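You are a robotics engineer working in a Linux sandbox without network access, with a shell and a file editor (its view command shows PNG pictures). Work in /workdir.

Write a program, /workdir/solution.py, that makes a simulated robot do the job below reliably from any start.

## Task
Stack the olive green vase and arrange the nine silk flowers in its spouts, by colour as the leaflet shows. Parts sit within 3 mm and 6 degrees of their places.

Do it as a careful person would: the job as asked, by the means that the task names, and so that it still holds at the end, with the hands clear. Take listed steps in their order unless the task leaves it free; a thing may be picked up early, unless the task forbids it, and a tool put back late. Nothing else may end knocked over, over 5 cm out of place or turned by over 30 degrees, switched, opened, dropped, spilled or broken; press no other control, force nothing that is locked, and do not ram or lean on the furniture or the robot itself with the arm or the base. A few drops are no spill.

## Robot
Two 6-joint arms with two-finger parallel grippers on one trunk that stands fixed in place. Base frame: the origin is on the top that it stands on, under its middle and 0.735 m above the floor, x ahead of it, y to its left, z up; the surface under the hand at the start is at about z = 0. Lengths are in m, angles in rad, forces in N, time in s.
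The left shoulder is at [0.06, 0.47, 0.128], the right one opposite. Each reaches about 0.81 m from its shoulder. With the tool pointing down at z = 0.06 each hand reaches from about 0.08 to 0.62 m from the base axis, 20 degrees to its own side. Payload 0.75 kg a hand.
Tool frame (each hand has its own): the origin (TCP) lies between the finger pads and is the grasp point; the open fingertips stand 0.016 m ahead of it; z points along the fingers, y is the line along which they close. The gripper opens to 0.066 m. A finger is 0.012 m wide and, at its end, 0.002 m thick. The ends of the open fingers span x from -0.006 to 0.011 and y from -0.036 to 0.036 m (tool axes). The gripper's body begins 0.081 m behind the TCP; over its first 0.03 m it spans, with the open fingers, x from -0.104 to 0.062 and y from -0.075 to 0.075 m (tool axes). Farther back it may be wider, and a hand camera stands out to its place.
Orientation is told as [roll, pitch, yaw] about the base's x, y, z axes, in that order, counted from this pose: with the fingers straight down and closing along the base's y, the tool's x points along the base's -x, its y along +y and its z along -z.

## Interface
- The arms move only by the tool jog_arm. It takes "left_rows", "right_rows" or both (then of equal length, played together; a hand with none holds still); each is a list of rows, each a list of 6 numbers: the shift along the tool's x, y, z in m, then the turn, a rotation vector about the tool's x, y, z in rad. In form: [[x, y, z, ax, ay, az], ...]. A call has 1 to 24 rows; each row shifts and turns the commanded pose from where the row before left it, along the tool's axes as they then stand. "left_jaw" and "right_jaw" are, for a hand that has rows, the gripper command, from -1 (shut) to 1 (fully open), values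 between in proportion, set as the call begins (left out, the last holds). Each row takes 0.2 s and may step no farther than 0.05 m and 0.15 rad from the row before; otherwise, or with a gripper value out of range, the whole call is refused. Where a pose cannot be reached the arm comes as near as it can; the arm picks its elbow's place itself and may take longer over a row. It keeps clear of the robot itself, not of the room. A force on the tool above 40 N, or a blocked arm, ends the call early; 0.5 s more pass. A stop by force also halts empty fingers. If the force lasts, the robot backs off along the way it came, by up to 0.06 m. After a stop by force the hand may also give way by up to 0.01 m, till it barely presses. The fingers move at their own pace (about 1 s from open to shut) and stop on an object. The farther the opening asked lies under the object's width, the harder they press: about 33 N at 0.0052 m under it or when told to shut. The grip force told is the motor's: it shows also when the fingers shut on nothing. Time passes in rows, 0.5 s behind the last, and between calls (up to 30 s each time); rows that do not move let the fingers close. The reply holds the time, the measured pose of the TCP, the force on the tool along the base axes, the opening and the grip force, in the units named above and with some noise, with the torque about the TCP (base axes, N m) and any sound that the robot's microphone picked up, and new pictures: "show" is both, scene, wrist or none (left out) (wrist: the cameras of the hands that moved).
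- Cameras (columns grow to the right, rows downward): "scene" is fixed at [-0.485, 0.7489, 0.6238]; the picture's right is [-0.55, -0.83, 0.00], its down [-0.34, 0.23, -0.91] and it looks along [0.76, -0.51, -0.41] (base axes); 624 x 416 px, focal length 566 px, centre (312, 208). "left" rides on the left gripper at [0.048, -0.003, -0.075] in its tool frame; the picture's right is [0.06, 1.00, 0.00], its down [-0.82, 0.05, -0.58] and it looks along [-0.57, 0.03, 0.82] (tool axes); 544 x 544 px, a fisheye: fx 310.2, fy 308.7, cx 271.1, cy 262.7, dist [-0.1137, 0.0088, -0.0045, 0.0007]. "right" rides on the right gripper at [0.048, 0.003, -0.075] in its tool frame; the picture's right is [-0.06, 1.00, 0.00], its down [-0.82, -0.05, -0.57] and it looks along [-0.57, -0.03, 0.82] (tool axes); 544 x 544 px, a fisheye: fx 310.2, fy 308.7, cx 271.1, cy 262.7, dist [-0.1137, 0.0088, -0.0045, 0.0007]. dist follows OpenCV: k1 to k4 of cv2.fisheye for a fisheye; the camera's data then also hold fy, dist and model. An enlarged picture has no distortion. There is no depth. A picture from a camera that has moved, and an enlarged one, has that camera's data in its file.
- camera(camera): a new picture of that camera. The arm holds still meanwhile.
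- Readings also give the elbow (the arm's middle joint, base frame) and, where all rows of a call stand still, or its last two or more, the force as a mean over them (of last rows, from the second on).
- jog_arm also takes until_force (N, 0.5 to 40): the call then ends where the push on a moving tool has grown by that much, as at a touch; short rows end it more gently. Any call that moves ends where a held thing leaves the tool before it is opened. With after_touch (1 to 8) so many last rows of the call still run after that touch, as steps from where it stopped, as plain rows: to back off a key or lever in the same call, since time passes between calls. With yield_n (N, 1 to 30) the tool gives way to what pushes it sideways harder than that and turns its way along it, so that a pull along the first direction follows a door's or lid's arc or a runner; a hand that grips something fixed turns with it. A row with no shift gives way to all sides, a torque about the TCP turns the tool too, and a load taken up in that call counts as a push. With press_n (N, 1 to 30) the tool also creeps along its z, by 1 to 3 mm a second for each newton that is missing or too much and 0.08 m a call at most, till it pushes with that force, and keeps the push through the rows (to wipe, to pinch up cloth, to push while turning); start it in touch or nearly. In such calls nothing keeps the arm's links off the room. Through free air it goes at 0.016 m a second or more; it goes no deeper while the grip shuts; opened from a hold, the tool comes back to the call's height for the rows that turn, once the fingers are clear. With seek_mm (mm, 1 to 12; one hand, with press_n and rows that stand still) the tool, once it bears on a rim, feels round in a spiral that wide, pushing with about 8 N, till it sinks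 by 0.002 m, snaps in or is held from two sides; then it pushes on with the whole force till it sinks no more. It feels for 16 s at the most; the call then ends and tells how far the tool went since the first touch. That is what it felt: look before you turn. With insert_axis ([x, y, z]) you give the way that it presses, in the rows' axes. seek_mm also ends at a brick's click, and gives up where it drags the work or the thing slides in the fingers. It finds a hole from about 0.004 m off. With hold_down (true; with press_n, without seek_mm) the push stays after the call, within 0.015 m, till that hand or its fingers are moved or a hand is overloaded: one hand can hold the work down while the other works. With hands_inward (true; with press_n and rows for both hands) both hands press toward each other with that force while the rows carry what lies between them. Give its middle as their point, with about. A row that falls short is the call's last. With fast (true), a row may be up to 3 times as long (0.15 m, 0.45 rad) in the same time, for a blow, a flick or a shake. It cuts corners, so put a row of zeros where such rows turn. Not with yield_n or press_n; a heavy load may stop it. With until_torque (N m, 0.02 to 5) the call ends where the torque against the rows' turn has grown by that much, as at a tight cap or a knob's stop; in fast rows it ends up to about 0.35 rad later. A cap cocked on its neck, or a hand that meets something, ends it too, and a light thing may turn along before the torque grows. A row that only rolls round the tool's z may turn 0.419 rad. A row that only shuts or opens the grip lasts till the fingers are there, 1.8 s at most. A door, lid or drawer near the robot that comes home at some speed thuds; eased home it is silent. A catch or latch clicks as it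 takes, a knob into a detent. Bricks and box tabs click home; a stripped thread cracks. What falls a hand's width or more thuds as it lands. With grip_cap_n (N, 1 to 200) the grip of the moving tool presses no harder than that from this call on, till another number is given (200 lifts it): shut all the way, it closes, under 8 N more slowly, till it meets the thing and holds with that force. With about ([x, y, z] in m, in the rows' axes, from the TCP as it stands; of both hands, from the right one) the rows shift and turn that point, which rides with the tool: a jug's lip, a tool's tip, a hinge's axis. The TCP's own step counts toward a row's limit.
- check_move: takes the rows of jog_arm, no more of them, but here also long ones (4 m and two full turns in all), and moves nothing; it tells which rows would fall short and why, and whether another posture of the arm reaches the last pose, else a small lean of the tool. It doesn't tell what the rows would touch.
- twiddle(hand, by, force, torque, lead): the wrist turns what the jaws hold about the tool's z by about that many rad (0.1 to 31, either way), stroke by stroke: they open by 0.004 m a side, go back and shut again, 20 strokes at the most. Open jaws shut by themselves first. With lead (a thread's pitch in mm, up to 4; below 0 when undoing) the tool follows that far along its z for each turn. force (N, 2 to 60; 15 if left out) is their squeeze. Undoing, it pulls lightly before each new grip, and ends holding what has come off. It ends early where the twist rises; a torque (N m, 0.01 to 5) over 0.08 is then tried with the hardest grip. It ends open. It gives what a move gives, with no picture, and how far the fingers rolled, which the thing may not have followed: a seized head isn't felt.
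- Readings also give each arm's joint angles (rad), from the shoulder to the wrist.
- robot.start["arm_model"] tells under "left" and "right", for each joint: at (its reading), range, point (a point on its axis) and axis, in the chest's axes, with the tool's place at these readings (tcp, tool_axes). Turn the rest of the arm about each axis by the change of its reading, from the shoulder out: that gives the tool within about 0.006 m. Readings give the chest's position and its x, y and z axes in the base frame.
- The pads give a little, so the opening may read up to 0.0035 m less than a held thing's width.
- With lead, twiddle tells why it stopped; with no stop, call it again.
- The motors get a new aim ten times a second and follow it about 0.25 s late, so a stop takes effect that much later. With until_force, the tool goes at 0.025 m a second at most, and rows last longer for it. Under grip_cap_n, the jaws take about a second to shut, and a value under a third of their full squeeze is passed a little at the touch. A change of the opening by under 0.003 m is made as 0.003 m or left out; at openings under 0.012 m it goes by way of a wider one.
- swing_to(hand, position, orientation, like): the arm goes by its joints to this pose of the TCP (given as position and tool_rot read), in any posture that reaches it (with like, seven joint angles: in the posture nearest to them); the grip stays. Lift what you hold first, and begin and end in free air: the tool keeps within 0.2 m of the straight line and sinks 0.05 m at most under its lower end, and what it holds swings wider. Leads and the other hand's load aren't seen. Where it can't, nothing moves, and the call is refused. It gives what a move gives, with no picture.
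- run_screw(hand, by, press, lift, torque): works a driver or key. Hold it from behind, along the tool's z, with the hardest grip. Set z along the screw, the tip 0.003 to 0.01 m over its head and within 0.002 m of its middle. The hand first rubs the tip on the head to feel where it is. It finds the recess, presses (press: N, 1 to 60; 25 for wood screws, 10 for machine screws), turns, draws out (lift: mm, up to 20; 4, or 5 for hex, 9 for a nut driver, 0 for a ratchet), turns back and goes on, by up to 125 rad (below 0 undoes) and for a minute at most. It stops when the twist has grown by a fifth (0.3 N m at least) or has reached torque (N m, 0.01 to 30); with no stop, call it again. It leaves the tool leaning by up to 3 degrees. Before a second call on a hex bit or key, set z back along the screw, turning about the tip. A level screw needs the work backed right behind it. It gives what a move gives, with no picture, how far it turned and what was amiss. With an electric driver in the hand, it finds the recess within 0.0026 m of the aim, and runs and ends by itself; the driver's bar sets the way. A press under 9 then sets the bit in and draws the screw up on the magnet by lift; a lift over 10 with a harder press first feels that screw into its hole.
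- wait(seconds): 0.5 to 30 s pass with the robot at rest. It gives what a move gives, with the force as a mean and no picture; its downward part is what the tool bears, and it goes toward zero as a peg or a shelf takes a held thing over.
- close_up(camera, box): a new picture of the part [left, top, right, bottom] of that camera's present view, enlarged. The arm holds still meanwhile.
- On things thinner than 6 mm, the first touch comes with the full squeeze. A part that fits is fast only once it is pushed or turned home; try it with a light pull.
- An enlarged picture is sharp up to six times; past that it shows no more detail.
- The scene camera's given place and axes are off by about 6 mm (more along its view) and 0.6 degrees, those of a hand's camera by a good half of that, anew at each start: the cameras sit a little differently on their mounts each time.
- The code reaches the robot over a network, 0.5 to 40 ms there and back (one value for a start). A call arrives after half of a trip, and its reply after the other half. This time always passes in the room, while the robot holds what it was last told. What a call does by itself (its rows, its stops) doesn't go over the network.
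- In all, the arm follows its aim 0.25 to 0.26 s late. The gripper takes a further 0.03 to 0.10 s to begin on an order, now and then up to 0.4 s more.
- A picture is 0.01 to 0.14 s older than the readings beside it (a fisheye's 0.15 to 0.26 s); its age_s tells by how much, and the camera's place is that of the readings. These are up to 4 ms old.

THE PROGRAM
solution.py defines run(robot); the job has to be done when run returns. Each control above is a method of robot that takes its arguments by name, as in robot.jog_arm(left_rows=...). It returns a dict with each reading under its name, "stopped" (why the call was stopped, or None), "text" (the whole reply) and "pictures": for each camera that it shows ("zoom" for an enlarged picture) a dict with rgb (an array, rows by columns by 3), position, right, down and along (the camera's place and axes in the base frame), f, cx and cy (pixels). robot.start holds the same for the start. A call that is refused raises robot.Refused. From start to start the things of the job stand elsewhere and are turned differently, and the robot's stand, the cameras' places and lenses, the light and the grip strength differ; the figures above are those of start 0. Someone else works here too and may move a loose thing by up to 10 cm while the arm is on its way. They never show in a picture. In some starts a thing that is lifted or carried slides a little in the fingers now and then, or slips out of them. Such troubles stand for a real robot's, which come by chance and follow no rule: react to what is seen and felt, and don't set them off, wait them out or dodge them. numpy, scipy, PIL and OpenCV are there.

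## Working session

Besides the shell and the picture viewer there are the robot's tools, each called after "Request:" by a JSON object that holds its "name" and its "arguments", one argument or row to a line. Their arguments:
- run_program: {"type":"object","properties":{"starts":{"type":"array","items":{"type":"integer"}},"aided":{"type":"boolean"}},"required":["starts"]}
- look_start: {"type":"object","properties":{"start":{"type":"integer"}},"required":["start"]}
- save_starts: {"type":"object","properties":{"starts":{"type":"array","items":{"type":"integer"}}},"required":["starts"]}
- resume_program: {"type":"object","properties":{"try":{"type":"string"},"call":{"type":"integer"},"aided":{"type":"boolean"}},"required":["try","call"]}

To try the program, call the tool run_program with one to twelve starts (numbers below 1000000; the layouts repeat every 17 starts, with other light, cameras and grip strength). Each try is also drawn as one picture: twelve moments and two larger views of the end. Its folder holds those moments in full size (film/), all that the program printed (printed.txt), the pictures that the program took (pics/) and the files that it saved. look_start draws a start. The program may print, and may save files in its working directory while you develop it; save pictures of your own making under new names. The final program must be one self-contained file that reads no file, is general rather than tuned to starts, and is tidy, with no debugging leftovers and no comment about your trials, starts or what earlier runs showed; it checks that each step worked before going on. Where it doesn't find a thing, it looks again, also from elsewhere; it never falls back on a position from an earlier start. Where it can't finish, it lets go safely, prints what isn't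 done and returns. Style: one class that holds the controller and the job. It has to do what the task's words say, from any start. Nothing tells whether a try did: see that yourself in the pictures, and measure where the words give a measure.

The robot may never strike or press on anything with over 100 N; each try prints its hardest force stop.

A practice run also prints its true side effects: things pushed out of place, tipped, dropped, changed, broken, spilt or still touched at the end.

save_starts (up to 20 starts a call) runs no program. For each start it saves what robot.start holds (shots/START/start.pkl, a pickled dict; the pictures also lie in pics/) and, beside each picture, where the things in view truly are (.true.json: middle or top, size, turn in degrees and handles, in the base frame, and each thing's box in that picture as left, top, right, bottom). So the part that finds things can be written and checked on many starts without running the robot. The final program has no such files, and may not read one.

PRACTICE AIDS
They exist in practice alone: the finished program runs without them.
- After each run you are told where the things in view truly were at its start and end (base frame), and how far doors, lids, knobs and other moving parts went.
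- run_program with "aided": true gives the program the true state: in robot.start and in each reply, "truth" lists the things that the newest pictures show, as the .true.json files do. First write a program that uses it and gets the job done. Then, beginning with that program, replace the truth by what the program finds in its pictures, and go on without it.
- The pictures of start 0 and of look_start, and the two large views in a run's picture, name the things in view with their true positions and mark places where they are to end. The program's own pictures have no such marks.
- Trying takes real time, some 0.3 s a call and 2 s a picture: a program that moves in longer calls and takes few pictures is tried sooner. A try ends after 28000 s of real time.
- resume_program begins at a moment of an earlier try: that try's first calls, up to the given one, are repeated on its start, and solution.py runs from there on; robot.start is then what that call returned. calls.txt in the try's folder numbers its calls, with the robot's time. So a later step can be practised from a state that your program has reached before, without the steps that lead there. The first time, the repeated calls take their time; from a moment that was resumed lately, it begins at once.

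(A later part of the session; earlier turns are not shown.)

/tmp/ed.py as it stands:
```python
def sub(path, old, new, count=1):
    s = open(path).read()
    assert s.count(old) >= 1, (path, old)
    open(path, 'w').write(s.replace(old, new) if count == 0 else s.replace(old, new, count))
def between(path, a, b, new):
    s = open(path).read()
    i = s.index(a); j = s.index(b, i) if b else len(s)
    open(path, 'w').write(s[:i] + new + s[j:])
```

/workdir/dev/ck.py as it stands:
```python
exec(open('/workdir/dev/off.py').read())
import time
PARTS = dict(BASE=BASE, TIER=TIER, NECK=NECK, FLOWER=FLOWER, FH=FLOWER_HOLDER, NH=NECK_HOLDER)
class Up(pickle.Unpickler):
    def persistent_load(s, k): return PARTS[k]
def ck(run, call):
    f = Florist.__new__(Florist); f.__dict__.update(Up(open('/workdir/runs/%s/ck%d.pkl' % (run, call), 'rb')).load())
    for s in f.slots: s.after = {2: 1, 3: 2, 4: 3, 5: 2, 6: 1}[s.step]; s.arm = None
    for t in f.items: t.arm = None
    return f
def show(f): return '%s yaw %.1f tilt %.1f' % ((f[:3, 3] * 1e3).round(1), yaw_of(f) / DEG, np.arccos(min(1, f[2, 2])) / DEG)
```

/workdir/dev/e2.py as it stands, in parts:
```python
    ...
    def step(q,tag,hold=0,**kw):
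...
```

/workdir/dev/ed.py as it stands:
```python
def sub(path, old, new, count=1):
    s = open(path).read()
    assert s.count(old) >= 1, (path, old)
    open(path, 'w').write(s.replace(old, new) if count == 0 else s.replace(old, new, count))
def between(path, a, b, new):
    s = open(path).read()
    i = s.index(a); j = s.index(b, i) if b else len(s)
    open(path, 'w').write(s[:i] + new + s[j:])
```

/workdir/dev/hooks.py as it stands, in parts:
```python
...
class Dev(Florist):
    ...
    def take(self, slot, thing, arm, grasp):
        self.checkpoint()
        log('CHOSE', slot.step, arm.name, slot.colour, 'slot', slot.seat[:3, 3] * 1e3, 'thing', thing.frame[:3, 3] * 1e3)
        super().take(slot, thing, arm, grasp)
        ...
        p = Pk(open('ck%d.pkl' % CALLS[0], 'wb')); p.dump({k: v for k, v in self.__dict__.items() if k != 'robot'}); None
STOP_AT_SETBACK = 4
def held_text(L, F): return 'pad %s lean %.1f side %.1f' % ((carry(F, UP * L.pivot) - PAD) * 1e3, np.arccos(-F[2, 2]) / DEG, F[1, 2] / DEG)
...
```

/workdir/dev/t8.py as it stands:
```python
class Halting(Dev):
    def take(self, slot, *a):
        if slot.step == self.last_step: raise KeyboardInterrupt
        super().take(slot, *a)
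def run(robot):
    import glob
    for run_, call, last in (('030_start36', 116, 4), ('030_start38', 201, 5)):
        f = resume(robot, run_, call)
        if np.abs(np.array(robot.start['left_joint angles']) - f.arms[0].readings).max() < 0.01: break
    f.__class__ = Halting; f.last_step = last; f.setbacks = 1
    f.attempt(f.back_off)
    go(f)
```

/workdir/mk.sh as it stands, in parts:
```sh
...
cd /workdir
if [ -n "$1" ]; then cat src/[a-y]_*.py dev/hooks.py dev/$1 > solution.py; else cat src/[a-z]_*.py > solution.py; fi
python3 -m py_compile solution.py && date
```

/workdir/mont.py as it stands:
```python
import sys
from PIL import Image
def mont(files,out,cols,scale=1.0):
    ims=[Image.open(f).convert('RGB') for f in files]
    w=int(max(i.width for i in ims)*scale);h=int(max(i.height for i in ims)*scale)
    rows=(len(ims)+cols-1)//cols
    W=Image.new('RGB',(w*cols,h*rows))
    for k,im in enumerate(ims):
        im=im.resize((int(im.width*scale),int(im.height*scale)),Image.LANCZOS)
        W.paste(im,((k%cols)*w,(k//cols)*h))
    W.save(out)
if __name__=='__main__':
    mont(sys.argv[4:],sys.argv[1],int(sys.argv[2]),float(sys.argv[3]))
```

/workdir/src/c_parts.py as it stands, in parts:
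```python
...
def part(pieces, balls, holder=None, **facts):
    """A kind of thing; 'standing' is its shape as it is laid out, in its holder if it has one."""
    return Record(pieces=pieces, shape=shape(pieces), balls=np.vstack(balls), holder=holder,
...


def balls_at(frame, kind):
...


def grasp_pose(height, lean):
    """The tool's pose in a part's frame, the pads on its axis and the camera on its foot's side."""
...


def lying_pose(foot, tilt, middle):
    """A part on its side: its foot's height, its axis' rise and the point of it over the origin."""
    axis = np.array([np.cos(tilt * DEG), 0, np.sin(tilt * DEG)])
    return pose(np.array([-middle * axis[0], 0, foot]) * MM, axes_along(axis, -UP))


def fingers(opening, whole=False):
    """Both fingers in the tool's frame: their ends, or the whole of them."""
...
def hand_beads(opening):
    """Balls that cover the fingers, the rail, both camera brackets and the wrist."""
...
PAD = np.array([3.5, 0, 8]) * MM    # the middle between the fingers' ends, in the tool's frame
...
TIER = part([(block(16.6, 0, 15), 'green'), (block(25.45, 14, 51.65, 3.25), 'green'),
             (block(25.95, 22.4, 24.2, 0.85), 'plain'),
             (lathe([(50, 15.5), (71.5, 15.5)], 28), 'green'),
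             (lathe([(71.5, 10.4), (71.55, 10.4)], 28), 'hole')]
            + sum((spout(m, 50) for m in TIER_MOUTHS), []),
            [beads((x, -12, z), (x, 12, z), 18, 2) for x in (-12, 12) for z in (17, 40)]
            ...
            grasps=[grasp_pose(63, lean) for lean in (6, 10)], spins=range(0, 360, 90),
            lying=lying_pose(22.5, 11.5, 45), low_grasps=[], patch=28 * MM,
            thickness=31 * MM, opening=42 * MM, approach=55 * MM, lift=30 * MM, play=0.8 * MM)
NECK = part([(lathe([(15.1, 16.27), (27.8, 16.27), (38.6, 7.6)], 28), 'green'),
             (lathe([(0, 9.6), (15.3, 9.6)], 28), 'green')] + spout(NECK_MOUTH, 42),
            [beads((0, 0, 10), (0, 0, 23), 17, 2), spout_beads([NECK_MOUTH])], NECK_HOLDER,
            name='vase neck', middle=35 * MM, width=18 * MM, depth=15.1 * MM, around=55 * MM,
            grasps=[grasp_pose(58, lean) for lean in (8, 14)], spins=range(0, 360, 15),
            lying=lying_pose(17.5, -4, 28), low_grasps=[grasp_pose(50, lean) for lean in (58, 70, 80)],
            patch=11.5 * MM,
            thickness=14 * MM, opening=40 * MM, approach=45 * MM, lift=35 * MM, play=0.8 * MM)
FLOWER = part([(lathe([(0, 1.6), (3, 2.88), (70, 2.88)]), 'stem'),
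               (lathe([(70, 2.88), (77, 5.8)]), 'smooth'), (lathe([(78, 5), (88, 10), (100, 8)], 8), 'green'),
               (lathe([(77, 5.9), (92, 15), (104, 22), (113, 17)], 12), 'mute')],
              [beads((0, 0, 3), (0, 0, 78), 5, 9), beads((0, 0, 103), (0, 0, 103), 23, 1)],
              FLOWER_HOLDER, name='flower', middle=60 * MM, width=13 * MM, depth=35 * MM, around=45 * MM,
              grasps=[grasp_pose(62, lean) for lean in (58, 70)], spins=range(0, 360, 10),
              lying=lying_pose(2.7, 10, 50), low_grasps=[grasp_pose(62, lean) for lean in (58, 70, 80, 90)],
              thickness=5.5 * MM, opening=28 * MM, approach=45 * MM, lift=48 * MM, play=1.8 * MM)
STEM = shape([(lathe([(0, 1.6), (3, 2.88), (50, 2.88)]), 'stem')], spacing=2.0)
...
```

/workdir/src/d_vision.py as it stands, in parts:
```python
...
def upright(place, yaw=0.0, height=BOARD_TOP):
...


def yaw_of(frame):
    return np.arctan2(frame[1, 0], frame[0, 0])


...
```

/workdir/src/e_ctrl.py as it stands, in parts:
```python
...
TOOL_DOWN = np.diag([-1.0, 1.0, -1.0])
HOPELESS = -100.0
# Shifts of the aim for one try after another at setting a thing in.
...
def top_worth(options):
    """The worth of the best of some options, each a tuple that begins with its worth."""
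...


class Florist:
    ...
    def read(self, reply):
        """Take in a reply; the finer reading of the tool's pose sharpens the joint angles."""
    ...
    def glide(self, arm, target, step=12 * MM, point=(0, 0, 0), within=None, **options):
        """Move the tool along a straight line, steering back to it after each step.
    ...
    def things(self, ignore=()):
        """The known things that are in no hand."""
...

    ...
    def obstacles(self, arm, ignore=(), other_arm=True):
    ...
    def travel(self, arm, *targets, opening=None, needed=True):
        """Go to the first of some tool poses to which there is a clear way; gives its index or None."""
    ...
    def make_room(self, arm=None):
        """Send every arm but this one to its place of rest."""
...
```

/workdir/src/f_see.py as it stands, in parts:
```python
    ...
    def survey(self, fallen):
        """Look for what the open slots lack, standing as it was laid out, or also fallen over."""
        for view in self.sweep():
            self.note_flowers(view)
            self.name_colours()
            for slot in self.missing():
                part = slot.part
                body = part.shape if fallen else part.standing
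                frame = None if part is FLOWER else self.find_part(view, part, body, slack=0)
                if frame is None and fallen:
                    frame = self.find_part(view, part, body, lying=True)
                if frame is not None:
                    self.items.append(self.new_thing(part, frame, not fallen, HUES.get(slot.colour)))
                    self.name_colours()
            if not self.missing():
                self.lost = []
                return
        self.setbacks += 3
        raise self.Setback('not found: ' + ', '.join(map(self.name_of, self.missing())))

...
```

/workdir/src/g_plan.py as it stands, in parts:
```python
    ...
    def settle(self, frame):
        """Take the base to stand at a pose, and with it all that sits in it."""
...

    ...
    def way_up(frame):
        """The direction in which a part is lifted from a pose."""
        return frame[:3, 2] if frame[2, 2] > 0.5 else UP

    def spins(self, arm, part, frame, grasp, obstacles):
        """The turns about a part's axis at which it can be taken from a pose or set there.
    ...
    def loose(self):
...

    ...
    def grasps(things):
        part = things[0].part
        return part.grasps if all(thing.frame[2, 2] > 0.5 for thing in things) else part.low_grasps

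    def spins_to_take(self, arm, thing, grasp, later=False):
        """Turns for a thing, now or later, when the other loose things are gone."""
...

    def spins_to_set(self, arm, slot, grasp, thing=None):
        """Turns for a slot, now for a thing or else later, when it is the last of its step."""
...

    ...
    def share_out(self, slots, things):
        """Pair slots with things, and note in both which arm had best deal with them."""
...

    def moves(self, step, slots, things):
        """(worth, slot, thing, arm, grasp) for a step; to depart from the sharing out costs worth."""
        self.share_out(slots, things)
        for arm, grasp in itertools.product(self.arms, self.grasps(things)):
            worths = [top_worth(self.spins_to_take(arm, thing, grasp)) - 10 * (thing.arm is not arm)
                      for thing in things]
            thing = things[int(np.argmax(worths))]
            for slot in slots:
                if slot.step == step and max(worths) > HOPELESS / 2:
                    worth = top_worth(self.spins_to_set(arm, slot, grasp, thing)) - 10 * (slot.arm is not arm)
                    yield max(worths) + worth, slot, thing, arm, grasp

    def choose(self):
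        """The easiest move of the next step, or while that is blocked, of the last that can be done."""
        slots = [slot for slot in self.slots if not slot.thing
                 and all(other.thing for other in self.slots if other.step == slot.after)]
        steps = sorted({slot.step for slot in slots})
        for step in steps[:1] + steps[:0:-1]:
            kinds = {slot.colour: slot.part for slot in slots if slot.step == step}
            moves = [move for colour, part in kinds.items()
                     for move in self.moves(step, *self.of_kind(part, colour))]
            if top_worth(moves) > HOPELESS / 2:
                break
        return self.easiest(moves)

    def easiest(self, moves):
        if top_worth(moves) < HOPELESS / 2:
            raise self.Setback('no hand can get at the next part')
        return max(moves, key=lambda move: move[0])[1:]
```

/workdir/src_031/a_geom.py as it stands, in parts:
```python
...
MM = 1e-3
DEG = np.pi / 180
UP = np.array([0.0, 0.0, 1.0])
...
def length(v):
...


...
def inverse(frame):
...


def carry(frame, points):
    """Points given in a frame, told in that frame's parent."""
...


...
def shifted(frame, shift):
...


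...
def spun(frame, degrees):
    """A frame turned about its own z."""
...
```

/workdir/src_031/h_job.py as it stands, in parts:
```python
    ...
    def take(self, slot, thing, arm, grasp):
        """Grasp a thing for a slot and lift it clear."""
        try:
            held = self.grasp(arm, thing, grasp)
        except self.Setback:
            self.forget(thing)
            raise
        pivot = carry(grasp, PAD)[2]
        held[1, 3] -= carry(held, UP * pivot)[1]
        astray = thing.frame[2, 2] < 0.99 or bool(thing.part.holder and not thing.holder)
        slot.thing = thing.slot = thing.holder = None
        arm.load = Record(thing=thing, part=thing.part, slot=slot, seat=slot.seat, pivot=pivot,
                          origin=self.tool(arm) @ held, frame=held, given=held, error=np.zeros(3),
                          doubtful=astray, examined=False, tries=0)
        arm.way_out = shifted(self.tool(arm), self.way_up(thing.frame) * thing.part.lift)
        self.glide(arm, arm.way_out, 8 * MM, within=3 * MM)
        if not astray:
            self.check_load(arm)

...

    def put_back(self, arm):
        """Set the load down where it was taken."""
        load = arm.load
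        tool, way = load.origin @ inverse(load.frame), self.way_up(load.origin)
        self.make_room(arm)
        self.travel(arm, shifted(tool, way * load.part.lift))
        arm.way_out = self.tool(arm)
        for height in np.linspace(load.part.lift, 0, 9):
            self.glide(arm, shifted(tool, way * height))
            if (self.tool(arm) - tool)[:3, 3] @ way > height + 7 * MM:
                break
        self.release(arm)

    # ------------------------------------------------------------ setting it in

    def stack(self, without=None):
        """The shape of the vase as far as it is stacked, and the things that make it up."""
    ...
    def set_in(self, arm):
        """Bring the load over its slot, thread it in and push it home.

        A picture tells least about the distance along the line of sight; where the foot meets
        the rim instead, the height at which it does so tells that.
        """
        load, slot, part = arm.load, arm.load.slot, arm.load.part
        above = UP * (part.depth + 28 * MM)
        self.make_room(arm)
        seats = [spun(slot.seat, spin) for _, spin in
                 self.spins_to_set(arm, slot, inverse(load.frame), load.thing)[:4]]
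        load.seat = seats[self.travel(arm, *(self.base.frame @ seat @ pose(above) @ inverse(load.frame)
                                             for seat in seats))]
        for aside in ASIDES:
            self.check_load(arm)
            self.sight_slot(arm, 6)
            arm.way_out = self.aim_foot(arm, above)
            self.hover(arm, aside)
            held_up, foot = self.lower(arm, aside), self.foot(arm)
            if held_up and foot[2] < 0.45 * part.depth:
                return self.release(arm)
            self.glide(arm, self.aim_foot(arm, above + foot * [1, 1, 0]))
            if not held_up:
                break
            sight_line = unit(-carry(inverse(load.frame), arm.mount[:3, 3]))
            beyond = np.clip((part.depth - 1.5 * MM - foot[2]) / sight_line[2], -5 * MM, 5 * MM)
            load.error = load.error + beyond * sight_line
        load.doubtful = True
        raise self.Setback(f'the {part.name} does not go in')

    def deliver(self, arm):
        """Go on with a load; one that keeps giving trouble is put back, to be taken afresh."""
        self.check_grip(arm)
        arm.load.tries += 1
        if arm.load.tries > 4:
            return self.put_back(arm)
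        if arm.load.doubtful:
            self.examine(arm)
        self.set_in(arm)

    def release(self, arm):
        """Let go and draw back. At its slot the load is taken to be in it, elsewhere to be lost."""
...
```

```bash
cd /workdir && cat > dev/p21.py <<'E'
exec(open('/workdir/dev/ck.py').read())
f = ck('031_start36', 55)
slot, thing, arm, grasp = f.choose()
TIER.opening = 62 * MM
own = balls_at(np.eye(4), TIER)[-20:]
for h in (30, 36, 42):
  for lean in (50, 58, 64, 70, 80):
    g = grasp_pose(h, lean)
    hb = hand_beads(51 * MM); c = carry(g, hb[:, :3])
    gap = (length(c[:, None] - own[:, :3]) - hb[:, 3:] - own[:, 3]).min()
    fin = fingers(51 * MM, True)
    ob = f.obstacles(arm, [thing], False)
    print(h, lean, 'own %.1f' % (gap * 1e3), 'set', [[(round(float(w), 1), s) for w, s in f.spins_to_set(a, slot, g, thing)] for a in f.arms],
          'stand', [round(float(max(top_worth(f.spins(a, TIER, upright((0.4, -0.02), y * DEG), g, ob)) for y in (0, 30, 60))), 1) for a in f.arms])
E
python3 dev/p21.py
```

```text
30 50 own -11.7 set [[], []] stand [-0.4, -100.0]
30 58 own -7.3 set [[], []] stand [-0.8, -1.7]
30 64 own -4.6 set [[], []] stand [-100.0, -100.0]
30 70 own -1.9 set [[], []] stand [-100.0, -100.0]
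30 80 own 0.4 set [[], []] stand [-100.0, -100.0]
36 50 own -11.4 set [[(-1.0, 0)], [(-0.9, 0), (-0.9, 90)]] stand [-0.4, -100.0]
36 58 own -10.2 set [[], []] stand [-0.8, -100.0]
36 64 own -7.2 set [[], []] stand [-100.0, -100.0]
36 70 own -4.5 set [[], []] stand [-100.0, -100.0]
36 80 own -1.7 set [[], []] stand [-100.0, -100.0]
42 50 own -12.7 set [[(-0.3, 0)], [(-0.1, 0), (-0.1, 90)]] stand [-0.4, -100.0]
42 58 own -11.8 set [[(-1.4, 0)], [(-1.2, 0), (-1.2, 90)]] stand [-0.8, -1.7]
42 64 own -9.2 set [[], []] stand [-100.0, -100.0]
42 70 own -6.1 set [[], []] stand [-100.0, -100.0]
42 80 own -4.2 set [[], []] stand [-100.0, -100.0]
```

```bash
cd /workdir && python3 - <<'E'
exec(open('/workdir/dev/ed.py').read())
sub('src/c_parts.py', "            lying=lying_pose(22.5, 11.5, 45), low_grasps=[], patch=28 * MM,", "            lying=None, patch=28 * MM,")
sub('src/f_see.py', "if frame is None and fallen:", "if frame is None and fallen and part.lying is not None:")
sub('src/d_vision.py', "def yaw_of(frame):", "def lies(frame):\n    return frame[2, 2] < 0.5\n\n\ndef yaw_of(frame):")
sub('src/g_plan.py', "return frame[:3, 2] if frame[2, 2] > 0.5 else UP", "return UP if lies(frame) else frame[:3, 2]")
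sub('src/g_plan.py', "return part.grasps if all(thing.frame[2, 2] > 0.5 for thing in things) else part.low_grasps", "return part.low_grasps if any(lies(thing.frame) for thing in things) else part.grasps")
between('src/g_plan.py', '    def moves(', '    def choose(', '''    def moves(self, step, slots, things):
        """(worth, slot, thing, arm, grasp) for a step.

        To depart from the sharing out costs worth, and still more to take a fallen thing in a
        way that serves only to lay it down elsewhere.
        """
        self.share_out(slots, things)
        for arm, grasp in itertools.product(self.arms, self.grasps(things)):
            takes = [top_worth(self.spins_to_take(arm, thing, grasp)) - 8 * (thing.arm is not arm)
                     for thing in things]
            thing = things[int(np.argmax(takes))]
            for slot in slots:
                if slot.step == step and max(takes) > HOPELESS / 2:
                    worth = top_worth(self.spins_to_set(arm, slot, grasp, thing)) - 8 * (slot.arm is not arm)
                    worth = max(worth, -25) if lies(thing.frame) else worth
                    yield max(takes) + worth, slot, thing, arm, grasp

''')
sub('src/g_plan.py', '    def easiest(', '''    def handy_place(self, arm):
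        """A free place between the holders, to lay the load down and take it again for its slot."""
        load, obstacles = arm.load, self.obstacles(arm, other_arm=False)
        ways = [(other, grasp) for other in self.arms for grasp in load.part.low_grasps
                if self.spins_to_set(other, load.slot, grasp, load.thing)]
        places = [(a.frame[:2, 3] + b.frame[:2, 3]) / 2 for a, b in itertools.combinations(self.holders, 2)]
        places.sort(key=lambda place: -(length(obstacles[:, :2] - place) - obstacles[:, 3]).min())
        options = []
        for place, yaw in itertools.product(places[:8], range(0, 360, 30)):
            frame = upright(place, yaw * DEG) @ load.part.lying
            for worth, spin in self.spins(arm, load.part, frame, inverse(load.frame), obstacles)[:1]:
                again = [option for other, grasp in ways
                         for option in self.spins(other, load.part, frame, grasp, obstacles)]
                options.append((worth + 2 * top_worth(again), spun(frame, spin)))
        return self.easiest(options)[0] if top_worth(options) > HOPELESS / 2 else load.origin

    def easiest(''')
between('src/h_job.py', '    def put_back(', '    # ------------------------------------------------------------ setting it in', '''    def put_back(self, arm):
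        """Set the load down where it stood, or if it had fallen, where it is easier to take."""
        load = arm.load
        place = self.handy_place(arm) if lies(load.origin) else load.origin
        tool, way = place @ inverse(load.frame), self.way_up(place)
        self.make_room(arm)
        self.travel(arm, shifted(tool, way * load.part.lift))
        arm.way_out, load.thing.frame = self.tool(arm), place
        for height in np.linspace(load.part.lift, 0, 9):
            self.glide(arm, shifted(tool, way * height))
            if (self.tool(arm) - tool)[:3, 3] @ way > height + 7 * MM:
                break
        self.release(arm)
        self.setbacks += 1

''')
sub('src/h_job.py', """                 self.spins_to_set(arm, slot, inverse(load.frame), load.thing)[:4]]
""", """                 self.spins_to_set(arm, slot, inverse(load.frame), load.thing)[:4]]
        if not seats:
            return self.put_back(arm)
""")
E
cat > dev/p20.py <<'E'
exec(open('/workdir/dev/ck.py').read())
def play(f, quiet=False):
    n = 0; steps = []
    while not all(s.thing for s in f.slots):
        t = time.time()
        try: slot, thing, arm, grasp = f.choose()
        except f.Setback as e: return 'FAIL', steps
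        if not quiet: print(slot.step, arm.name, slot.colour, slot.seat[:3, 3] * 1e3, thing.frame[:3, 3] * 1e3, 'lean %.0f' % (np.arccos(-grasp[2, 2]) / DEG), '%.1fs' % (time.time() - t))
        if not f.spins_to_set(arm, slot, grasp, thing):
            arm.load = Record(thing=thing, part=thing.part, slot=slot, frame=inverse(grasp), origin=thing.frame)
            t = time.time(); thing.frame = f.handy_place(arm); arm.load = None; n += 1; steps.append('L')
            if not quiet: print('  lay', thing.frame[:3, 3] * 1e3, thing.frame[:3, 2], '%.1fs' % (time.time() - t))
            if n > 2: return 'FAIL', steps
            continue
        slot.thing, thing.slot, thing.holder = thing, slot, None; f.settle(f.base.frame); steps.append(slot.step)
        if quiet and not any(lies(t.frame) for t in f.loose()) and steps[-1] == min(steps, key=lambda s: 9 if s == 'L' else s) == max(steps, key=lambda s: 0 if s == 'L' else s): break
    return 'OK', steps
if __name__ == '__main__':
  if len(sys.argv) == 1: print(play(ck('032_start38', 207)))
  else:
    rng = np.random.default_rng(int(sys.argv[1]))
    for call in [95, 133, 178, 267, 355, 447, 95, 222, 403, 490] * 2:
        f = ck('031_start36', call)
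        slot, thing, arm, grasp = f.choose(); part = thing.part
        home = thing.frame[:2, 3].copy(); thing.holder = None
        while True:
            c = home if rng.uniform() < .5 else home + (f.base.frame[:2, 3] - home) * rng.uniform(0, 1)
            thing.frame = upright(c + rng.normal(size=2) * 0.045, rng.uniform(0, 6.28)) @ part.lying
            ob = f.obstacles(arm, [thing], False); b = balls_at(thing.frame, part)
            if (length(b[:, None, :3] - ob[:, :3]) - b[:, 3:] - ob[:, 3]).min() > -3 * MM: break
        print(call, part.name, carry(thing.frame, UP * .05)[:2] * 1e3, round(np.arctan2(*thing.frame[1::-1, 2]) / DEG), play(f, True), flush=True)
E
python3 dev/p20.py; (OMP_NUM_THREADS=1 timeout 500 python3 dev/p20.py 1 > /tmp/a1.txt & OMP_NUM_THREADS=1 timeout 500 python3 dev/p20.py 2 > /tmp/a2.txt; wait); cat /tmp/a1.txt /tmp/a2.txt
```

```text
4 right orange [  0.    0.  153.1] [ 292.6 -331.6   10. ] lean 58 1.4s
5 right white [ 21.4 -21.4 116.7] [ 457.6 -295.5   10. ] lean 70 1.3s
5 left white [-21.4  21.4 116.7] [245.  290.4  10. ] lean 58 1.0s
5 left white [ 21.4  21.4 116.7] [152.4 268.8  10. ] lean 58 0.7s
5 right white [-21.4 -21.4 116.7] [ 455.5 -199.3   10. ] lean 58 0.3s
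6 left yellow [41.7 41.7 65.2] [276.1 200.6  10. ] lean 58 1.7s
6 right yellow [-41.7 -41.7  65.2] [ 358.5 -226.3   10. ] lean 58 1.4s
6 left orange [-41.7  41.7  65.2] [368.6 220.5  10. ] lean 58 1.0s
('FAIL', [4, 5, 5, 5, 5, 6, 6, 6])
95 vase neck [ 258.2 -134.1] 145 ('FAIL', [6, 6, 6, 6, 5, 5, 5, 5])
133 flower [387.1 183.4] -99 ('OK', [4])
178 flower [384.6 -62.9] 14 ('OK', [5, 5, 5, 5])
267 flower [205.2 134.3] -53 ('OK', [5, 5])
355 flower [297.1 148.5] -176 ('OK', [6, 6, 6, 6])
447 flower [ 396.6 -213.9] 152 ('FAIL', [6])
95 vase neck [ 253.4 -146.9] 143 ('FAIL', [6, 6, 6, 6, 5, 5, 5, 5])
222 flower [237.3 333.6] 38 ('OK', [5, 5, 5])
403 flower [201.4 123.6] 155 ('OK', [6, 6, 6])
490 flower [ 315.8 -222. ] 39 ('FAIL', [])
95 vase neck [ 252. -113.] 54 ('FAIL', [6, 6, 6, 6, 5, 5, 5, 5])
133 flower [277.5 123.2] 45 ('OK', [4])
178 flower [ 359.2 -300.3] -110 ('OK', [5, 5, 5, 6, 6, 6, 5, 6])
267 flower [194.9 205.9] 72 ('OK', [5, 6, 6, 5, 6, 6])
355 flower [425.9 260.5] 172 ('OK', [6, 6, 6, 6])
447 flower [ 285.4 -180.3] 140 ('FAIL', [6])
95 vase neck [ 204.7 -261.6] -167 ('OK', [3])
222 flower [215.3 302.3] -73 ('FAIL', [5, 5, 6, 6, 6, 6])
403 flower [286.7 123.6] -93 ('FAIL', [6, 6])
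490 flower [ 266.9 -375.8] -42 ('OK', [6])
95 vase neck [ 224.1 -138.6] -119 ('FAIL', [6, 6, 6, 6, 5, 5, 5, 5])
133 flower [301.6 343.2] -176 ('OK', [4])
178 flower [ 325.7 -123.1] -172 ('FAIL', [5, 5, 5, 6, 6, 6, 6])
267 flower [ 73.2 317.7] -107 ('OK', [5, 5])
355 flower [290.   83.1] -137 ('FAIL', [6, 6, 6])
447 flower [211.4  39.9] -160 ('FAIL', [6])
95 vase neck [ 280.7 -141.5] 160 ('FAIL', [6, 6, 6, 6, 5, 5, 5, 5])
222 flower [188.4 131.5] -42 ('OK', [5, 5, 'L', 5])
403 flower [203.4 132.6] 169 ('OK', [6, 6, 6])
490 flower [ 284.1 -398. ] -14 ('OK', [6])
95 vase neck [ 243.5 -238.5] 177 ('FAIL', [6, 6, 6, 6, 5, 5, 5, 5])
133 flower [355.7 344.3] 15 ('FAIL', [4, 5, 5, 5, 5, 6, 6, 6])
178 flower [ 484.1 -215. ] 88 ('FAIL', [5, 5, 5, 6, 6, 6, 6])
267 flower [ 72.9 289.5] 170 ('OK', [5, 5])
355 flower [315.2 190.1] 95 ('FAIL', [6, 6, 6])
447 flower [ 347.6 -197. ] 61 ('OK', [6, 'L', 6])
95 vase neck [ 227.4 -147.8] -4 ('FAIL', [6, 6, 6, 6, 5, 5, 5, 5])
222 flower [253.7 251.9] -22 ('OK', [5, 5, 6, 6, 5, 6, 6])
403 flower [222.  115.9] 100 ('OK', [6, 6, 6])
490 flower [ 281.4 -307.8] 21 ('FAIL', [])
```

```bash
cd /workdir && cat > dev/p22.py <<'E'
exec(open('/workdir/dev/ck.py').read())
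rng = np.random.default_rng(int(sys.argv[1]))
part = FLOWER if sys.argv[1] == '1' else NECK
H = (62, 48, 34) if part is FLOWER else (60, 50, 22, 8)
G = [(h, l, fl) for h in H for l in (58, 70, 90, 110, 125) for fl in (0, 180)]
rows = []
part.spins = (-40, -30, -20, -10, 0, 10, 20, 30, 40)
for call in ([133, 178, 267, 355, 447, 222, 403, 490] if part is FLOWER else [95] * 8) * 8:
    f = ck('031_start36', call)
    thing = [t for t in f.loose() if t.part is part][rng.integers(len([t for t in f.loose() if t.part is part]))]
    home = thing.frame[:2, 3].copy(); thing.holder = None; arm = f.arms[0]
    while True:
        c = home if rng.uniform() < .5 else home + (f.base.frame[:2, 3] - home) * rng.uniform(0, 1)
        thing.frame = upright(c + rng.normal(size=2) * 0.045, rng.uniform(0, 6.28)) @ part.lying
        ob = f.obstacles(arm, [thing], False); b = balls_at(thing.frame, part)
        if (length(b[:, None, :3] - ob[:, :3]) - b[:, 3:] - ob[:, 3]).min() > -3 * MM: break
    rows.append([any(f.spins(a, part, thing.frame, spun(grasp_pose(h, l), fl), ob) for a in f.arms) for h, l, fl in G])
rows = np.array(rows); print(part.name, 'any', rows.any(1).mean())
left = np.ones(len(rows), bool)
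for k in [G.index((H[0] if part is FLOWER else 50, l, 0)) for l in (58, 70, 90)]: left &= ~rows[:, k]
print('base', 1 - left.mean())
for _ in range(6):
    k = rows[left].sum(0).argmax(); left &= ~rows[:, k]; print(G[k], round(1 - left.mean(), 2))
E
(OMP_NUM_THREADS=1 timeout 550 python3 dev/p22.py 1 > /tmp/a1.txt & OMP_NUM_THREADS=1 timeout 550 python3 dev/p22.py 2 > /tmp/a2.txt; wait); cat /tmp/a1.txt /tmp/a2.txt
```

```text
flower any 0.734375
base 0.515625
(48, 125, 180) 0.59
(62, 110, 0) 0.64
(62, 125, 180) 0.67
(62, 58, 180) 0.69
(48, 90, 0) 0.7
(34, 110, 180) 0.72
vase neck any 0.921875
base 0.4375
(8, 110, 180) 0.7
(22, 90, 0) 0.8
(60, 90, 180) 0.83
(8, 70, 180) 0.86
(8, 125, 180) 0.89
(50, 70, 180) 0.91
```

```bash
cd /workdir && python3 - <<'E'
exec(open('/workdir/dev/ed.py').read())
sub('src/c_parts.py', 'def lying_pose(', '''def spare_grasps(*heights):
    """Any ways to grasp a fallen part, for moving it to where it can be taken properly."""
    return [spun(grasp_pose(height, lean), flip)
            for height in heights for lean in (70, 90, 110, 125) for flip in (0, 180)]


def lying_pose(''')
sub('src/c_parts.py', "            patch=11.5 * MM,\n", "            spare_grasps=spare_grasps(55, 8), patch=11.5 * MM,\n")
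sub('src/c_parts.py', "for lean in (58, 70, 80, 90)],\n", "for lean in (58, 70, 85)],\n              spare_grasps=spare_grasps(62, 45),\n")
between('src/g_plan.py', '    def moves(', '    def choose(', '''    def moves(self, step, slots, things):
        """(worth, slot, thing, arm, grasp) for a step.

        Fallen things come first, if need be only to be laid down elsewhere. To depart from the
        sharing out costs worth.
        """
        self.share_out(slots, things)
        slots = [slot for slot in slots if slot.step == step]
        for arm, grasp in itertools.product(self.arms, self.grasps(things)):
            takes = [top_worth(self.spins_to_take(arm, thing, grasp)) - 8 * (thing.arm is not arm)
                     + 40 * lies(thing.frame) for thing in things]
            for slot in slots if max(takes) > HOPELESS / 2 else ():
                thing = things[int(np.argmax(takes))]
                worth = top_worth(self.spins_to_set(arm, slot, grasp, thing)) - 8 * (slot.arm is not arm)
                yield max(takes) + worth, slot, thing, arm, grasp
        for arm, thing in itertools.product(self.arms, things):
            for grasp in thing.part.spare_grasps if lies(thing.frame) else ():
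                yield top_worth(self.spins_to_take(arm, thing, grasp)) + 15, slots[0], thing, arm, grasp

''')
sub('src/e_ctrl.py', "HOPELESS = -100.0", "HOPELESS = -1000.0")
sub('src/h_job.py', "doubtful=astray, examined=False, tries=0)", """doubtful=astray, examined=False, tries=0,
                          spare=lies(thing.frame) and any(grasp is one for one in thing.part.spare_grasps))""")
sub('src/h_job.py', "        if arm.load.tries > 4:", "        if arm.load.spare or arm.load.tries > 4:")
sub('dev/p20.py', "if not f.spins_to_set(arm, slot, grasp, thing):", "if lies(thing.frame) and any(grasp is g for g in thing.part.spare_grasps):")
E
python3 dev/p20.py; (OMP_NUM_THREADS=1 timeout 500 python3 dev/p20.py 1 > /tmp/a1.txt & OMP_NUM_THREADS=1 timeout 500 python3 dev/p20.py 2 > /tmp/a2.txt; wait); cat /tmp/a1.txt /tmp/a2.txt
```

```text
4 left orange [  0.    0.  153.1] [396.9 141.2  12.6] lean 110 1.8s
  lay [372.   97.8  12.7] [ 0.5 -0.9  0.2] 5.4s
4 left orange [  0.    0.  153.1] [372.   97.8  12.7] lean 85 1.9s
5 right white [-21.4 -21.4 116.7] [ 457.6 -295.5   10. ] lean 70 1.6s
5 left white [-21.4  21.4 116.7] [245.  290.4  10. ] lean 58 1.1s
5 right white [ 21.4 -21.4 116.7] [ 455.5 -199.3   10. ] lean 58 0.7s
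5 left white [ 21.4  21.4 116.7] [152.4 268.8  10. ] lean 58 0.4s
6 left orange [-41.7  41.7  65.2] [368.6 220.5  10. ] lean 58 1.5s
6 left yellow [41.7 41.7 65.2] [276.1 200.6  10. ] lean 58 1.1s
6 right yellow [-41.7 -41.7  65.2] [ 358.5 -226.3   10. ] lean 58 0.7s
6 right orange [ 41.7 -41.7  65.2] [ 292.6 -331.6   10. ] lean 58 0.3s
('OK', ['L', 4, 5, 5, 5, 5, 6, 6, 6, 6])
95 vase neck [ 258.2 -134.1] 145 ('OK', ['L', 3])
133 flower [387.1 183.4] -99 ('OK', [4])
178 flower [384.6 -62.9] 14 ('OK', [5])
267 flower [205.2 134.3] -53 ('FAIL', ['L', 'L', 'L'])
355 flower [297.1 148.5] -176 ('OK', ['L', 6])
447 flower [ 396.6 -213.9] 152 ('OK', ['L', 6])
95 vase neck [ 253.4 -146.9] 143 ('OK', ['L', 3])
222 flower [237.3 333.6] 38 ('OK', [5])
403 flower [201.4 123.6] 155 ('OK', [6])
490 flower [ 315.8 -222. ] 39 ('OK', ['L', 6])
95 vase neck [ 252. -113.] 54 ('OK', ['L', 3])
133 flower [277.5 123.2] 45 ('OK', ['L', 4])
178 flower [ 359.2 -300.3] -110 ('OK', [5])
267 flower [194.9 205.9] 72 ('FAIL', ['L', 'L', 'L'])
355 flower [425.9 260.5] 172 ('OK', [6])
447 flower [ 285.4 -180.3] 140 ('OK', ['L', 6])
95 vase neck [ 204.7 -261.6] -167 ('OK', [3])
222 flower [215.3 302.3] -73 ('OK', ['L', 5])
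403 flower [286.7 123.6] -93 ('OK', ['L', 6])
490 flower [ 266.9 -375.8] -42 ('OK', [6])
95 vase neck [ 224.1 -138.6] -119 ('OK', ['L', 3])
133 flower [301.6 343.2] -176 ('OK', [4])
178 flower [ 325.7 -123.1] -172 ('OK', ['L', 5])
267 flower [ 73.2 317.7] -107 ('OK', [5])
355 flower [290.   83.1] -137 ('OK', ['L', 6])
447 flower [211.4  39.9] -160 ('FAIL', [6])
95 vase neck [ 280.7 -141.5] 160 ('FAIL', [6, 6, 6, 6, 5, 5, 5, 5])
222 flower [188.4 131.5] -42 ('OK', [5])
403 flower [203.4 132.6] 169 ('OK', [6])
490 flower [ 284.1 -398. ] -14 ('OK', [6])
95 vase neck [ 243.5 -238.5] 177 ('OK', ['L', 3])
133 flower [355.7 344.3] 15 ('OK', ['L', 4])
178 flower [ 484.1 -215. ] 88 ('FAIL', [5, 5, 5, 6, 6, 6, 6])
267 flower [ 72.9 289.5] 170 ('OK', [5])
355 flower [315.2 190.1] 95 ('FAIL', [6, 6, 6])
447 flower [ 347.6 -197. ] 61 ('OK', [6])
95 vase neck [ 227.4 -147.8] -4 ('OK', ['L', 3])
222 flower [253.7 251.9] -22 ('OK', [5, 5, 6, 6, 5, 6, 6])
403 flower [222.  115.9] 100 ('OK', [6])
490 flower [ 281.4 -307.8] 21 ('FAIL', [])
```

```bash
cd /workdir && python3 - <<'E'
exec(open('/workdir/dev/ed.py').read())
sub('src/g_plan.py', """            for grasp in thing.part.spare_grasps if lies(thing.frame) else ():
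                yield top_worth(self.spins_to_take(arm, thing, grasp)) + 15, slots[0], thing, arm, grasp""",
"""            slot = max(slots, key=lambda slot: slot.arm is arm)
            for grasp in thing.part.spare_grasps if lies(thing.frame) else ():
                yield top_worth(self.spins_to_take(arm, thing, grasp)) + 15, slot, thing, arm, grasp""")
sub('dev/hooks.py', "STOP_AT_SETBACK = 4", "STOP_AT_SETBACK = 6")
sub('dev/hooks.py', "'thing', thing.frame[:3, 3] * 1e3)", "'thing', thing.frame[:3, 3] * 1e3, 'lean %.0f' % (np.arccos(-grasp[2, 2]) / DEG), 'at %.0f' % (carry(grasp, PAD)[2] * 1e3))")
E
./mk.sh t8.py
```

```text
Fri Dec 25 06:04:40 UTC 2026
```

Request:
{"name": "resume_program", "arguments": {
  "try": "030_start38",
  "call": 201,
  "aided": true
}}

```text
start 38: the program ran to its end; ended at 623 s after 172 calls; force stops 0; side effects: none; picture: runs/034_start38/film.png
truly, at the start (base frame, m): vase tier middle [0.186, 0.137, 0.057], turned -78.0 degrees; vase neck middle [0.254, -0.206, 0.047], turned -78.0 degrees; silk marigold middle [0.344, 0.309, 0.067], turned -78.0 degrees; silk marigold middle [0.362, -0.229, 0.067], turned -78.0 degrees; silk marigold middle [0.292, -0.336, 0.067], turned -78.0 degrees; silk marigold middle [0.281, 0.198, 0.067], turned -78.0 degrees; silk daisy middle [0.458, -0.301, 0.067], turned -78.0 degrees; silk daisy middle [0.158, 0.269, 0.067], turned -78.0 degrees; silk daisy middle [0.251, 0.289, 0.067], turned -78.0 degrees; silk daisy middle [0.458, -0.205, 0.067], turned -78.0 degrees; silk marigold middle [0.373, 0.218, 0.067], turned -78.0 degrees; spouted vase middle [0.252, -0.028, 0.059], turned -78.0 degrees; flower kit board middle [0.335, -0.01, 0.02], turned -78.0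 degrees; leaflet middle [0.549, 0.514, 0.133], turned -82.0 degrees
truly, at the end (base frame, m): vase tier middle [0.253, -0.028, 0.115], turned -78.0 degrees; vase neck middle [0.253, -0.027, 0.161], turned -38.0 degrees; silk marigold middle [0.254, -0.026, 0.221], turned -59.0 degrees; silk marigold middle [0.362, -0.229, 0.067], turned -78.0 degrees; silk marigold middle [0.292, -0.336, 0.067], turned -78.0 degrees; silk marigold middle [0.281, 0.198, 0.067], turned -78.0 degrees; silk daisy middle [0.458, -0.301, 0.067], turned -78.0 degrees; silk daisy middle [0.158, 0.269, 0.067], turned -78.0 degrees; silk daisy middle [0.251, 0.289, 0.067], turned -78.0 degrees; silk daisy middle [0.458, -0.205, 0.067], turned -78.0 degrees; silk marigold middle [0.373, 0.218, 0.067], turned -78.0 degrees; spouted vase middle [0.252, -0.027, 0.059], turned -78.0 degrees; flower kit board middle [0.335, -0.01, 0.02], turned -78.0 degrees; colour fan deck middle [0.25, -0.625, 0.009], turned -4.0 degrees
Setback: the vase is not where it was
Setback: the vase is not where it was
Setback: the vase is not where it was
Setback: the vase is not where it was
```

```bash
cd /workdir && cut -c1-200 runs/034_start38/log.txt
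```

```text
 207   10s   FIND flower [396.8 140.8  12.4] yaw -48.1 tilt 79.7 0.99/97
 207   10s SURVEY True wh[245, 290] or[369, 220] ye[276, 201] wh[458, -295] wh[455, -199] ye[358, -226] or[293, -332] wh[152, 269] or[397, 141]
 207   12s CHOSE 4 left orange slot [  0.    0.  153.1] thing [396.8 140.8  12.4] lean 90 at 62
 209   15s   LOCATE [395.1 138.1  13.7] yaw -47.8 tilt 79.8 1.00/110 gold [435, 93, 23] z[-14, 60] y-106 t79
 211   17s   LOCATE [394.8 138.   13.7] yaw -46.3 tilt 79.9 1.00/143 gold [435, 93, 23] z[-14, 60] y-106 t79
 216   20s   LOCATE [394.8 138.   13.2] yaw -44.5 tilt 79.9 1.00/146 gold [435, 93, 23] z[-14, 60] y-106 t79
 242   58s   FIND flower [310.8  71.8  12.3] yaw -39.9 tilt 79.9 0.99/104
 242   58s SURVEY True wh[245, 290] or[369, 220] ye[276, 201] wh[458, -295] wh[455, -199] ye[358, -226] or[293, -332] wh[152, 269] or[311, 72]
 242   60s CHOSE 4 left orange slot [  0.    0.  153.1] thing [310.8  71.8  12.3] lean 85 at 62
 244   65s   LOCATE [308.2  70.1  13.2] yaw -39.0 tilt 80.0 1.00/113 gold [359, 38, 23] z[-10, 56] y-23 t79
 246   66s   LOCATE [307.9  70.6  12.7] yaw -39.9 tilt 80.0 1.00/142 gold [359, 38, 23] z[-10, 56] y-23 t79
 250   69s   LOCATE [308.1  70.2  12.9] yaw -41.6 tilt 80.0 1.00/144 gold [359, 38, 23] z[-10, 56] y-23 t79
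 262   87s   SHOWN gold [403, -88, 260] z[205, 316] y-66 t56 [350.9 -96.8 227.5] yaw -67.4 tilt 56.8
 263   89s   EXAMINED pad [-0.7  0.   0.4] lean 84.7 side -0.1 -> pad [-0.5 -0.1 -1. ] lean 82.9 side 0.1 1.00/291
 267   99s   LOAD pad [-0.5 -0.1 -1. ] lean 82.9 side 0.1 -> pad [-0.3  0.2 -1. ] lean 83.0 side 0.2 1.00/289 o4.6
 268  101s   SIGHT [-2.5  0.8 62.3] yaw -0.2 tilt 0.5  gold [255, -24, 284] z[226, 342] y-125 t2
 268  101s SETBACK the vase is not where it was 
 273  114s   FIND vase base [247.2 -28.7  10. ] yaw 13.4 tilt 0.0 0.81/490
 277  125s   LOAD pad [-0.5 -0.1 -1. ] lean 82.9 side 0.1 -> pad [-0.2  0.1 -1. ] lean 83.0 side 0.2 0.95/290 o4.6
 278  126s   SIGHT [ 0.1  0.5 60.2] yaw -0.1 tilt 0.4  gold [253, -27, 284] z[227, 341] y-34 t1
 278  126s SETBACK the vase is not where it was 
 283  141s   FIND vase base [246.7 -28.1  10. ] yaw 13.4 tilt 0.0 0.83/495
 287  152s   LOAD pad [-0.5 -0.1 -1. ] lean 82.9 side 0.1 -> pad [-0.1  0.2 -1. ] lean 83.0 side 0.2 1.00/289 o4.6
 288  153s   SIGHT [-1.8  0.  60.3] yaw 0.3 tilt 0.4  gold [252, -25, 282] z[224, 340] y-124 t1
 288  153s SETBACK the vase is not where it was 
 293  166s   FIND vase base [246.9 -27.7  10. ] yaw 13.4 tilt 0.0 0.85/496
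 297  177s   LOAD pad [-0.5 -0.1 -1. ] lean 82.9 side 0.1 -> pad [ 0.1  0.2 -1. ] lean 83.1 side 0.1 0.99/290 o4.6
 298  178s   SIGHT [-1.5  0.2 61.5] yaw 0.2 tilt 0.6  gold [252, -25, 283] z[225, 341] y-114 t2
 298  178s SETBACK the vase is not where it was 
 303  191s   FIND vase base [246.9 -28.   10. ] yaw 13.4 tilt 0.0 0.83/495
 323  223s   FIND flower [328.2   3.3  10.6] yaw 47.9 tilt 79.8 0.98/93
 323  223s SURVEY True wh[245, 290] or[369, 220] ye[276, 201] wh[458, -295] wh[455, -199] ye[358, -226] or[293, -332] wh[152, 269] or[328, 3]
 323  225s CHOSE 4 left orange slot [  0.    0.  153.1] thing [328.2   3.3  10.6] lean 58 at 62
 326  232s   LOCATE [325.7   2.1  11.3] yaw 47.8 tilt 79.8 1.00/108 gold [362, 49, 23] z[-16, 63] y125 t79
 328  234s   LOCATE [325.8   2.3  11.2] yaw 47.4 tilt 79.7 0.99/141 gold [362, 49, 23] z[-16, 63] y125 t79
 333  237s   LOCATE [325.9   2.6  11.7] yaw 47.3 tilt 79.7 0.99/145 gold [362, 49, 23] z[-16, 63] y125 t79
 344  255s   SHOWN gold [262, -180, 329] z[271, 387] y-8 t52 [ 216.6 -205.9  290.3] yaw -49.4 tilt 52.1
 345  258s   EXAMINED pad [ 0.2 -0.   0.1] lean 57.9 side -0.2 -> pad [-0.4 -0.1 -0.9] lean 57.7 side -0.0 1.00/248
 349  268s   LOAD pad [-0.4 -0.1 -0.9] lean 57.7 side -0.0 -> pad [-0.3  0.1 -0.8] lean 57.7 side -0.1 1.00/248 o4.8
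 350  271s   SIGHT [ 3.6  0.8 59. ] yaw -0.1 tilt 1.5 0.87/105 gold [254, -27, 284] z[226, 341] y-60 t1
 354  277s   SIGHT [-0.8  0.3 42. ] yaw 0.7 tilt 0.4 0.78/242 gold [255, -23, 265] z[208, 323] y-60 t1
 367  292s   LOWERED True [ 1.8  1.  -2.6] err [0. 0. 0.] F [1.5, -2.6, 8.2]
 373  298s   CHECK 4 left -0.6 0.82/460 1.00/40 gold [254, -26, 221] z[163, 279] y-59 t2
 373  300s HALT
```

```bash
cd /workdir && python3 mont.py /tmp/m.png 4 0.6 runs/034_start38/v/0216.jpg runs/034_start38/v/0250.jpg runs/034_start38/v/0267.jpg runs/034_start38/v/0268.jpg runs/034_start38/v/0278.jpg runs/034_start38/v/0333.jpg runs/034_start38/v/0350.jpg runs/034_start38/v/0354.jpg
```

```text
(no output)
```

View /tmp/m.png

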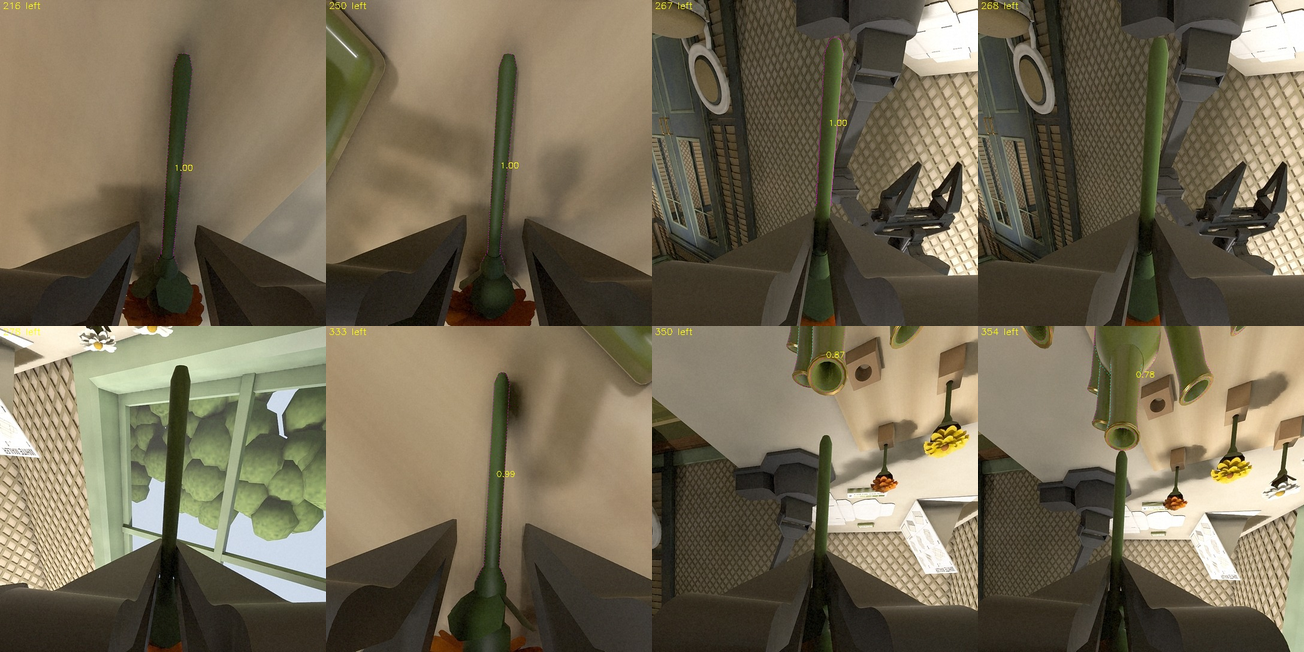

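```bash
cd /workdir && grep -l "lean 69\.\|lean 70\." runs/*/log.txt; grep -h -A4 "LOAD.*lean \(69\|70\)\." runs/02[3-9]*/log.txt runs/03*/log.txt | cut -c1-170 | head -40; grep -h -A1 "LOAD.*lean 5[0-9]" runs/031*/log.txt | grep SIGHT | cut -c1-100 | head -20
```

```text
runs/011_start3/log.txt
 157  304s   SIGHT [-5.3  1.7 65. ] yaw 0.5 tilt 2.0 0.79/151 
 200  365s   SIGHT [-6.3  4.3 60.8] yaw -0.8 tilt 1.3 0.80/310 
 246  423s   SIGHT [-6.4  2.3 62.2] yaw 0.2 tilt 2.2 0.78/401 
 288  476s   SIGHT [-0.1 -3.4 63.7] yaw 0.3 tilt 0.9 0.76/285 
 334  546s   SIGHT [-5.2 -4.7 67.1] yaw 0.1 tilt 0.8 0.79/387 
 380  625s   SIGHT [-2.1  3.3 60.8] yaw -0.6 tilt 2.0 0.70/403 
 426  718s   SIGHT [ 4.3 -0.5 66.1] yaw -0.9 tilt 1.1 0.77/443 
 469  772s   SIGHT [ 0.9  6.3 66. ] yaw 0.1 tilt 0.3 0.78/563 
 511  832s   SIGHT [-3.2 -0.9 60.8] yaw 0.4 tilt 0.4 0.78/567 
 155  300s   SIGHT [-2.9 -1.2 67.2] yaw 0.8 tilt 1.1 0.81/110 
 199  359s   SIGHT [-1.5  4.  65.3] yaw -1.5 tilt 1.1 0.79/299 
 249  420s   SIGHT [ 2.5  0.9 66.9] yaw 1.0 tilt 1.6 0.88/342 
 295  486s   SIGHT [-1.7 -0.3 69. ] yaw 0.5 tilt 1.5 0.85/291 
 348  577s   SIGHT [-3.   2.2 64. ] yaw 0.1 tilt 0.5 0.82/352 
 394  678s   SIGHT [ 1.   0.6 64.3] yaw 0.0 tilt 1.3 0.71/389 
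 439  745s   SIGHT [-0.7 -3.5 63.2] yaw -0.7 tilt 0.7 0.84/462 
 482  805s   SIGHT [ 3.8 -0.4 64. ] yaw -1.1 tilt 1.5 0.82/629 
 524  858s   SIGHT [ 0.2  5.6 66. ] yaw 0.4 tilt 0.3 0.82/525 
```

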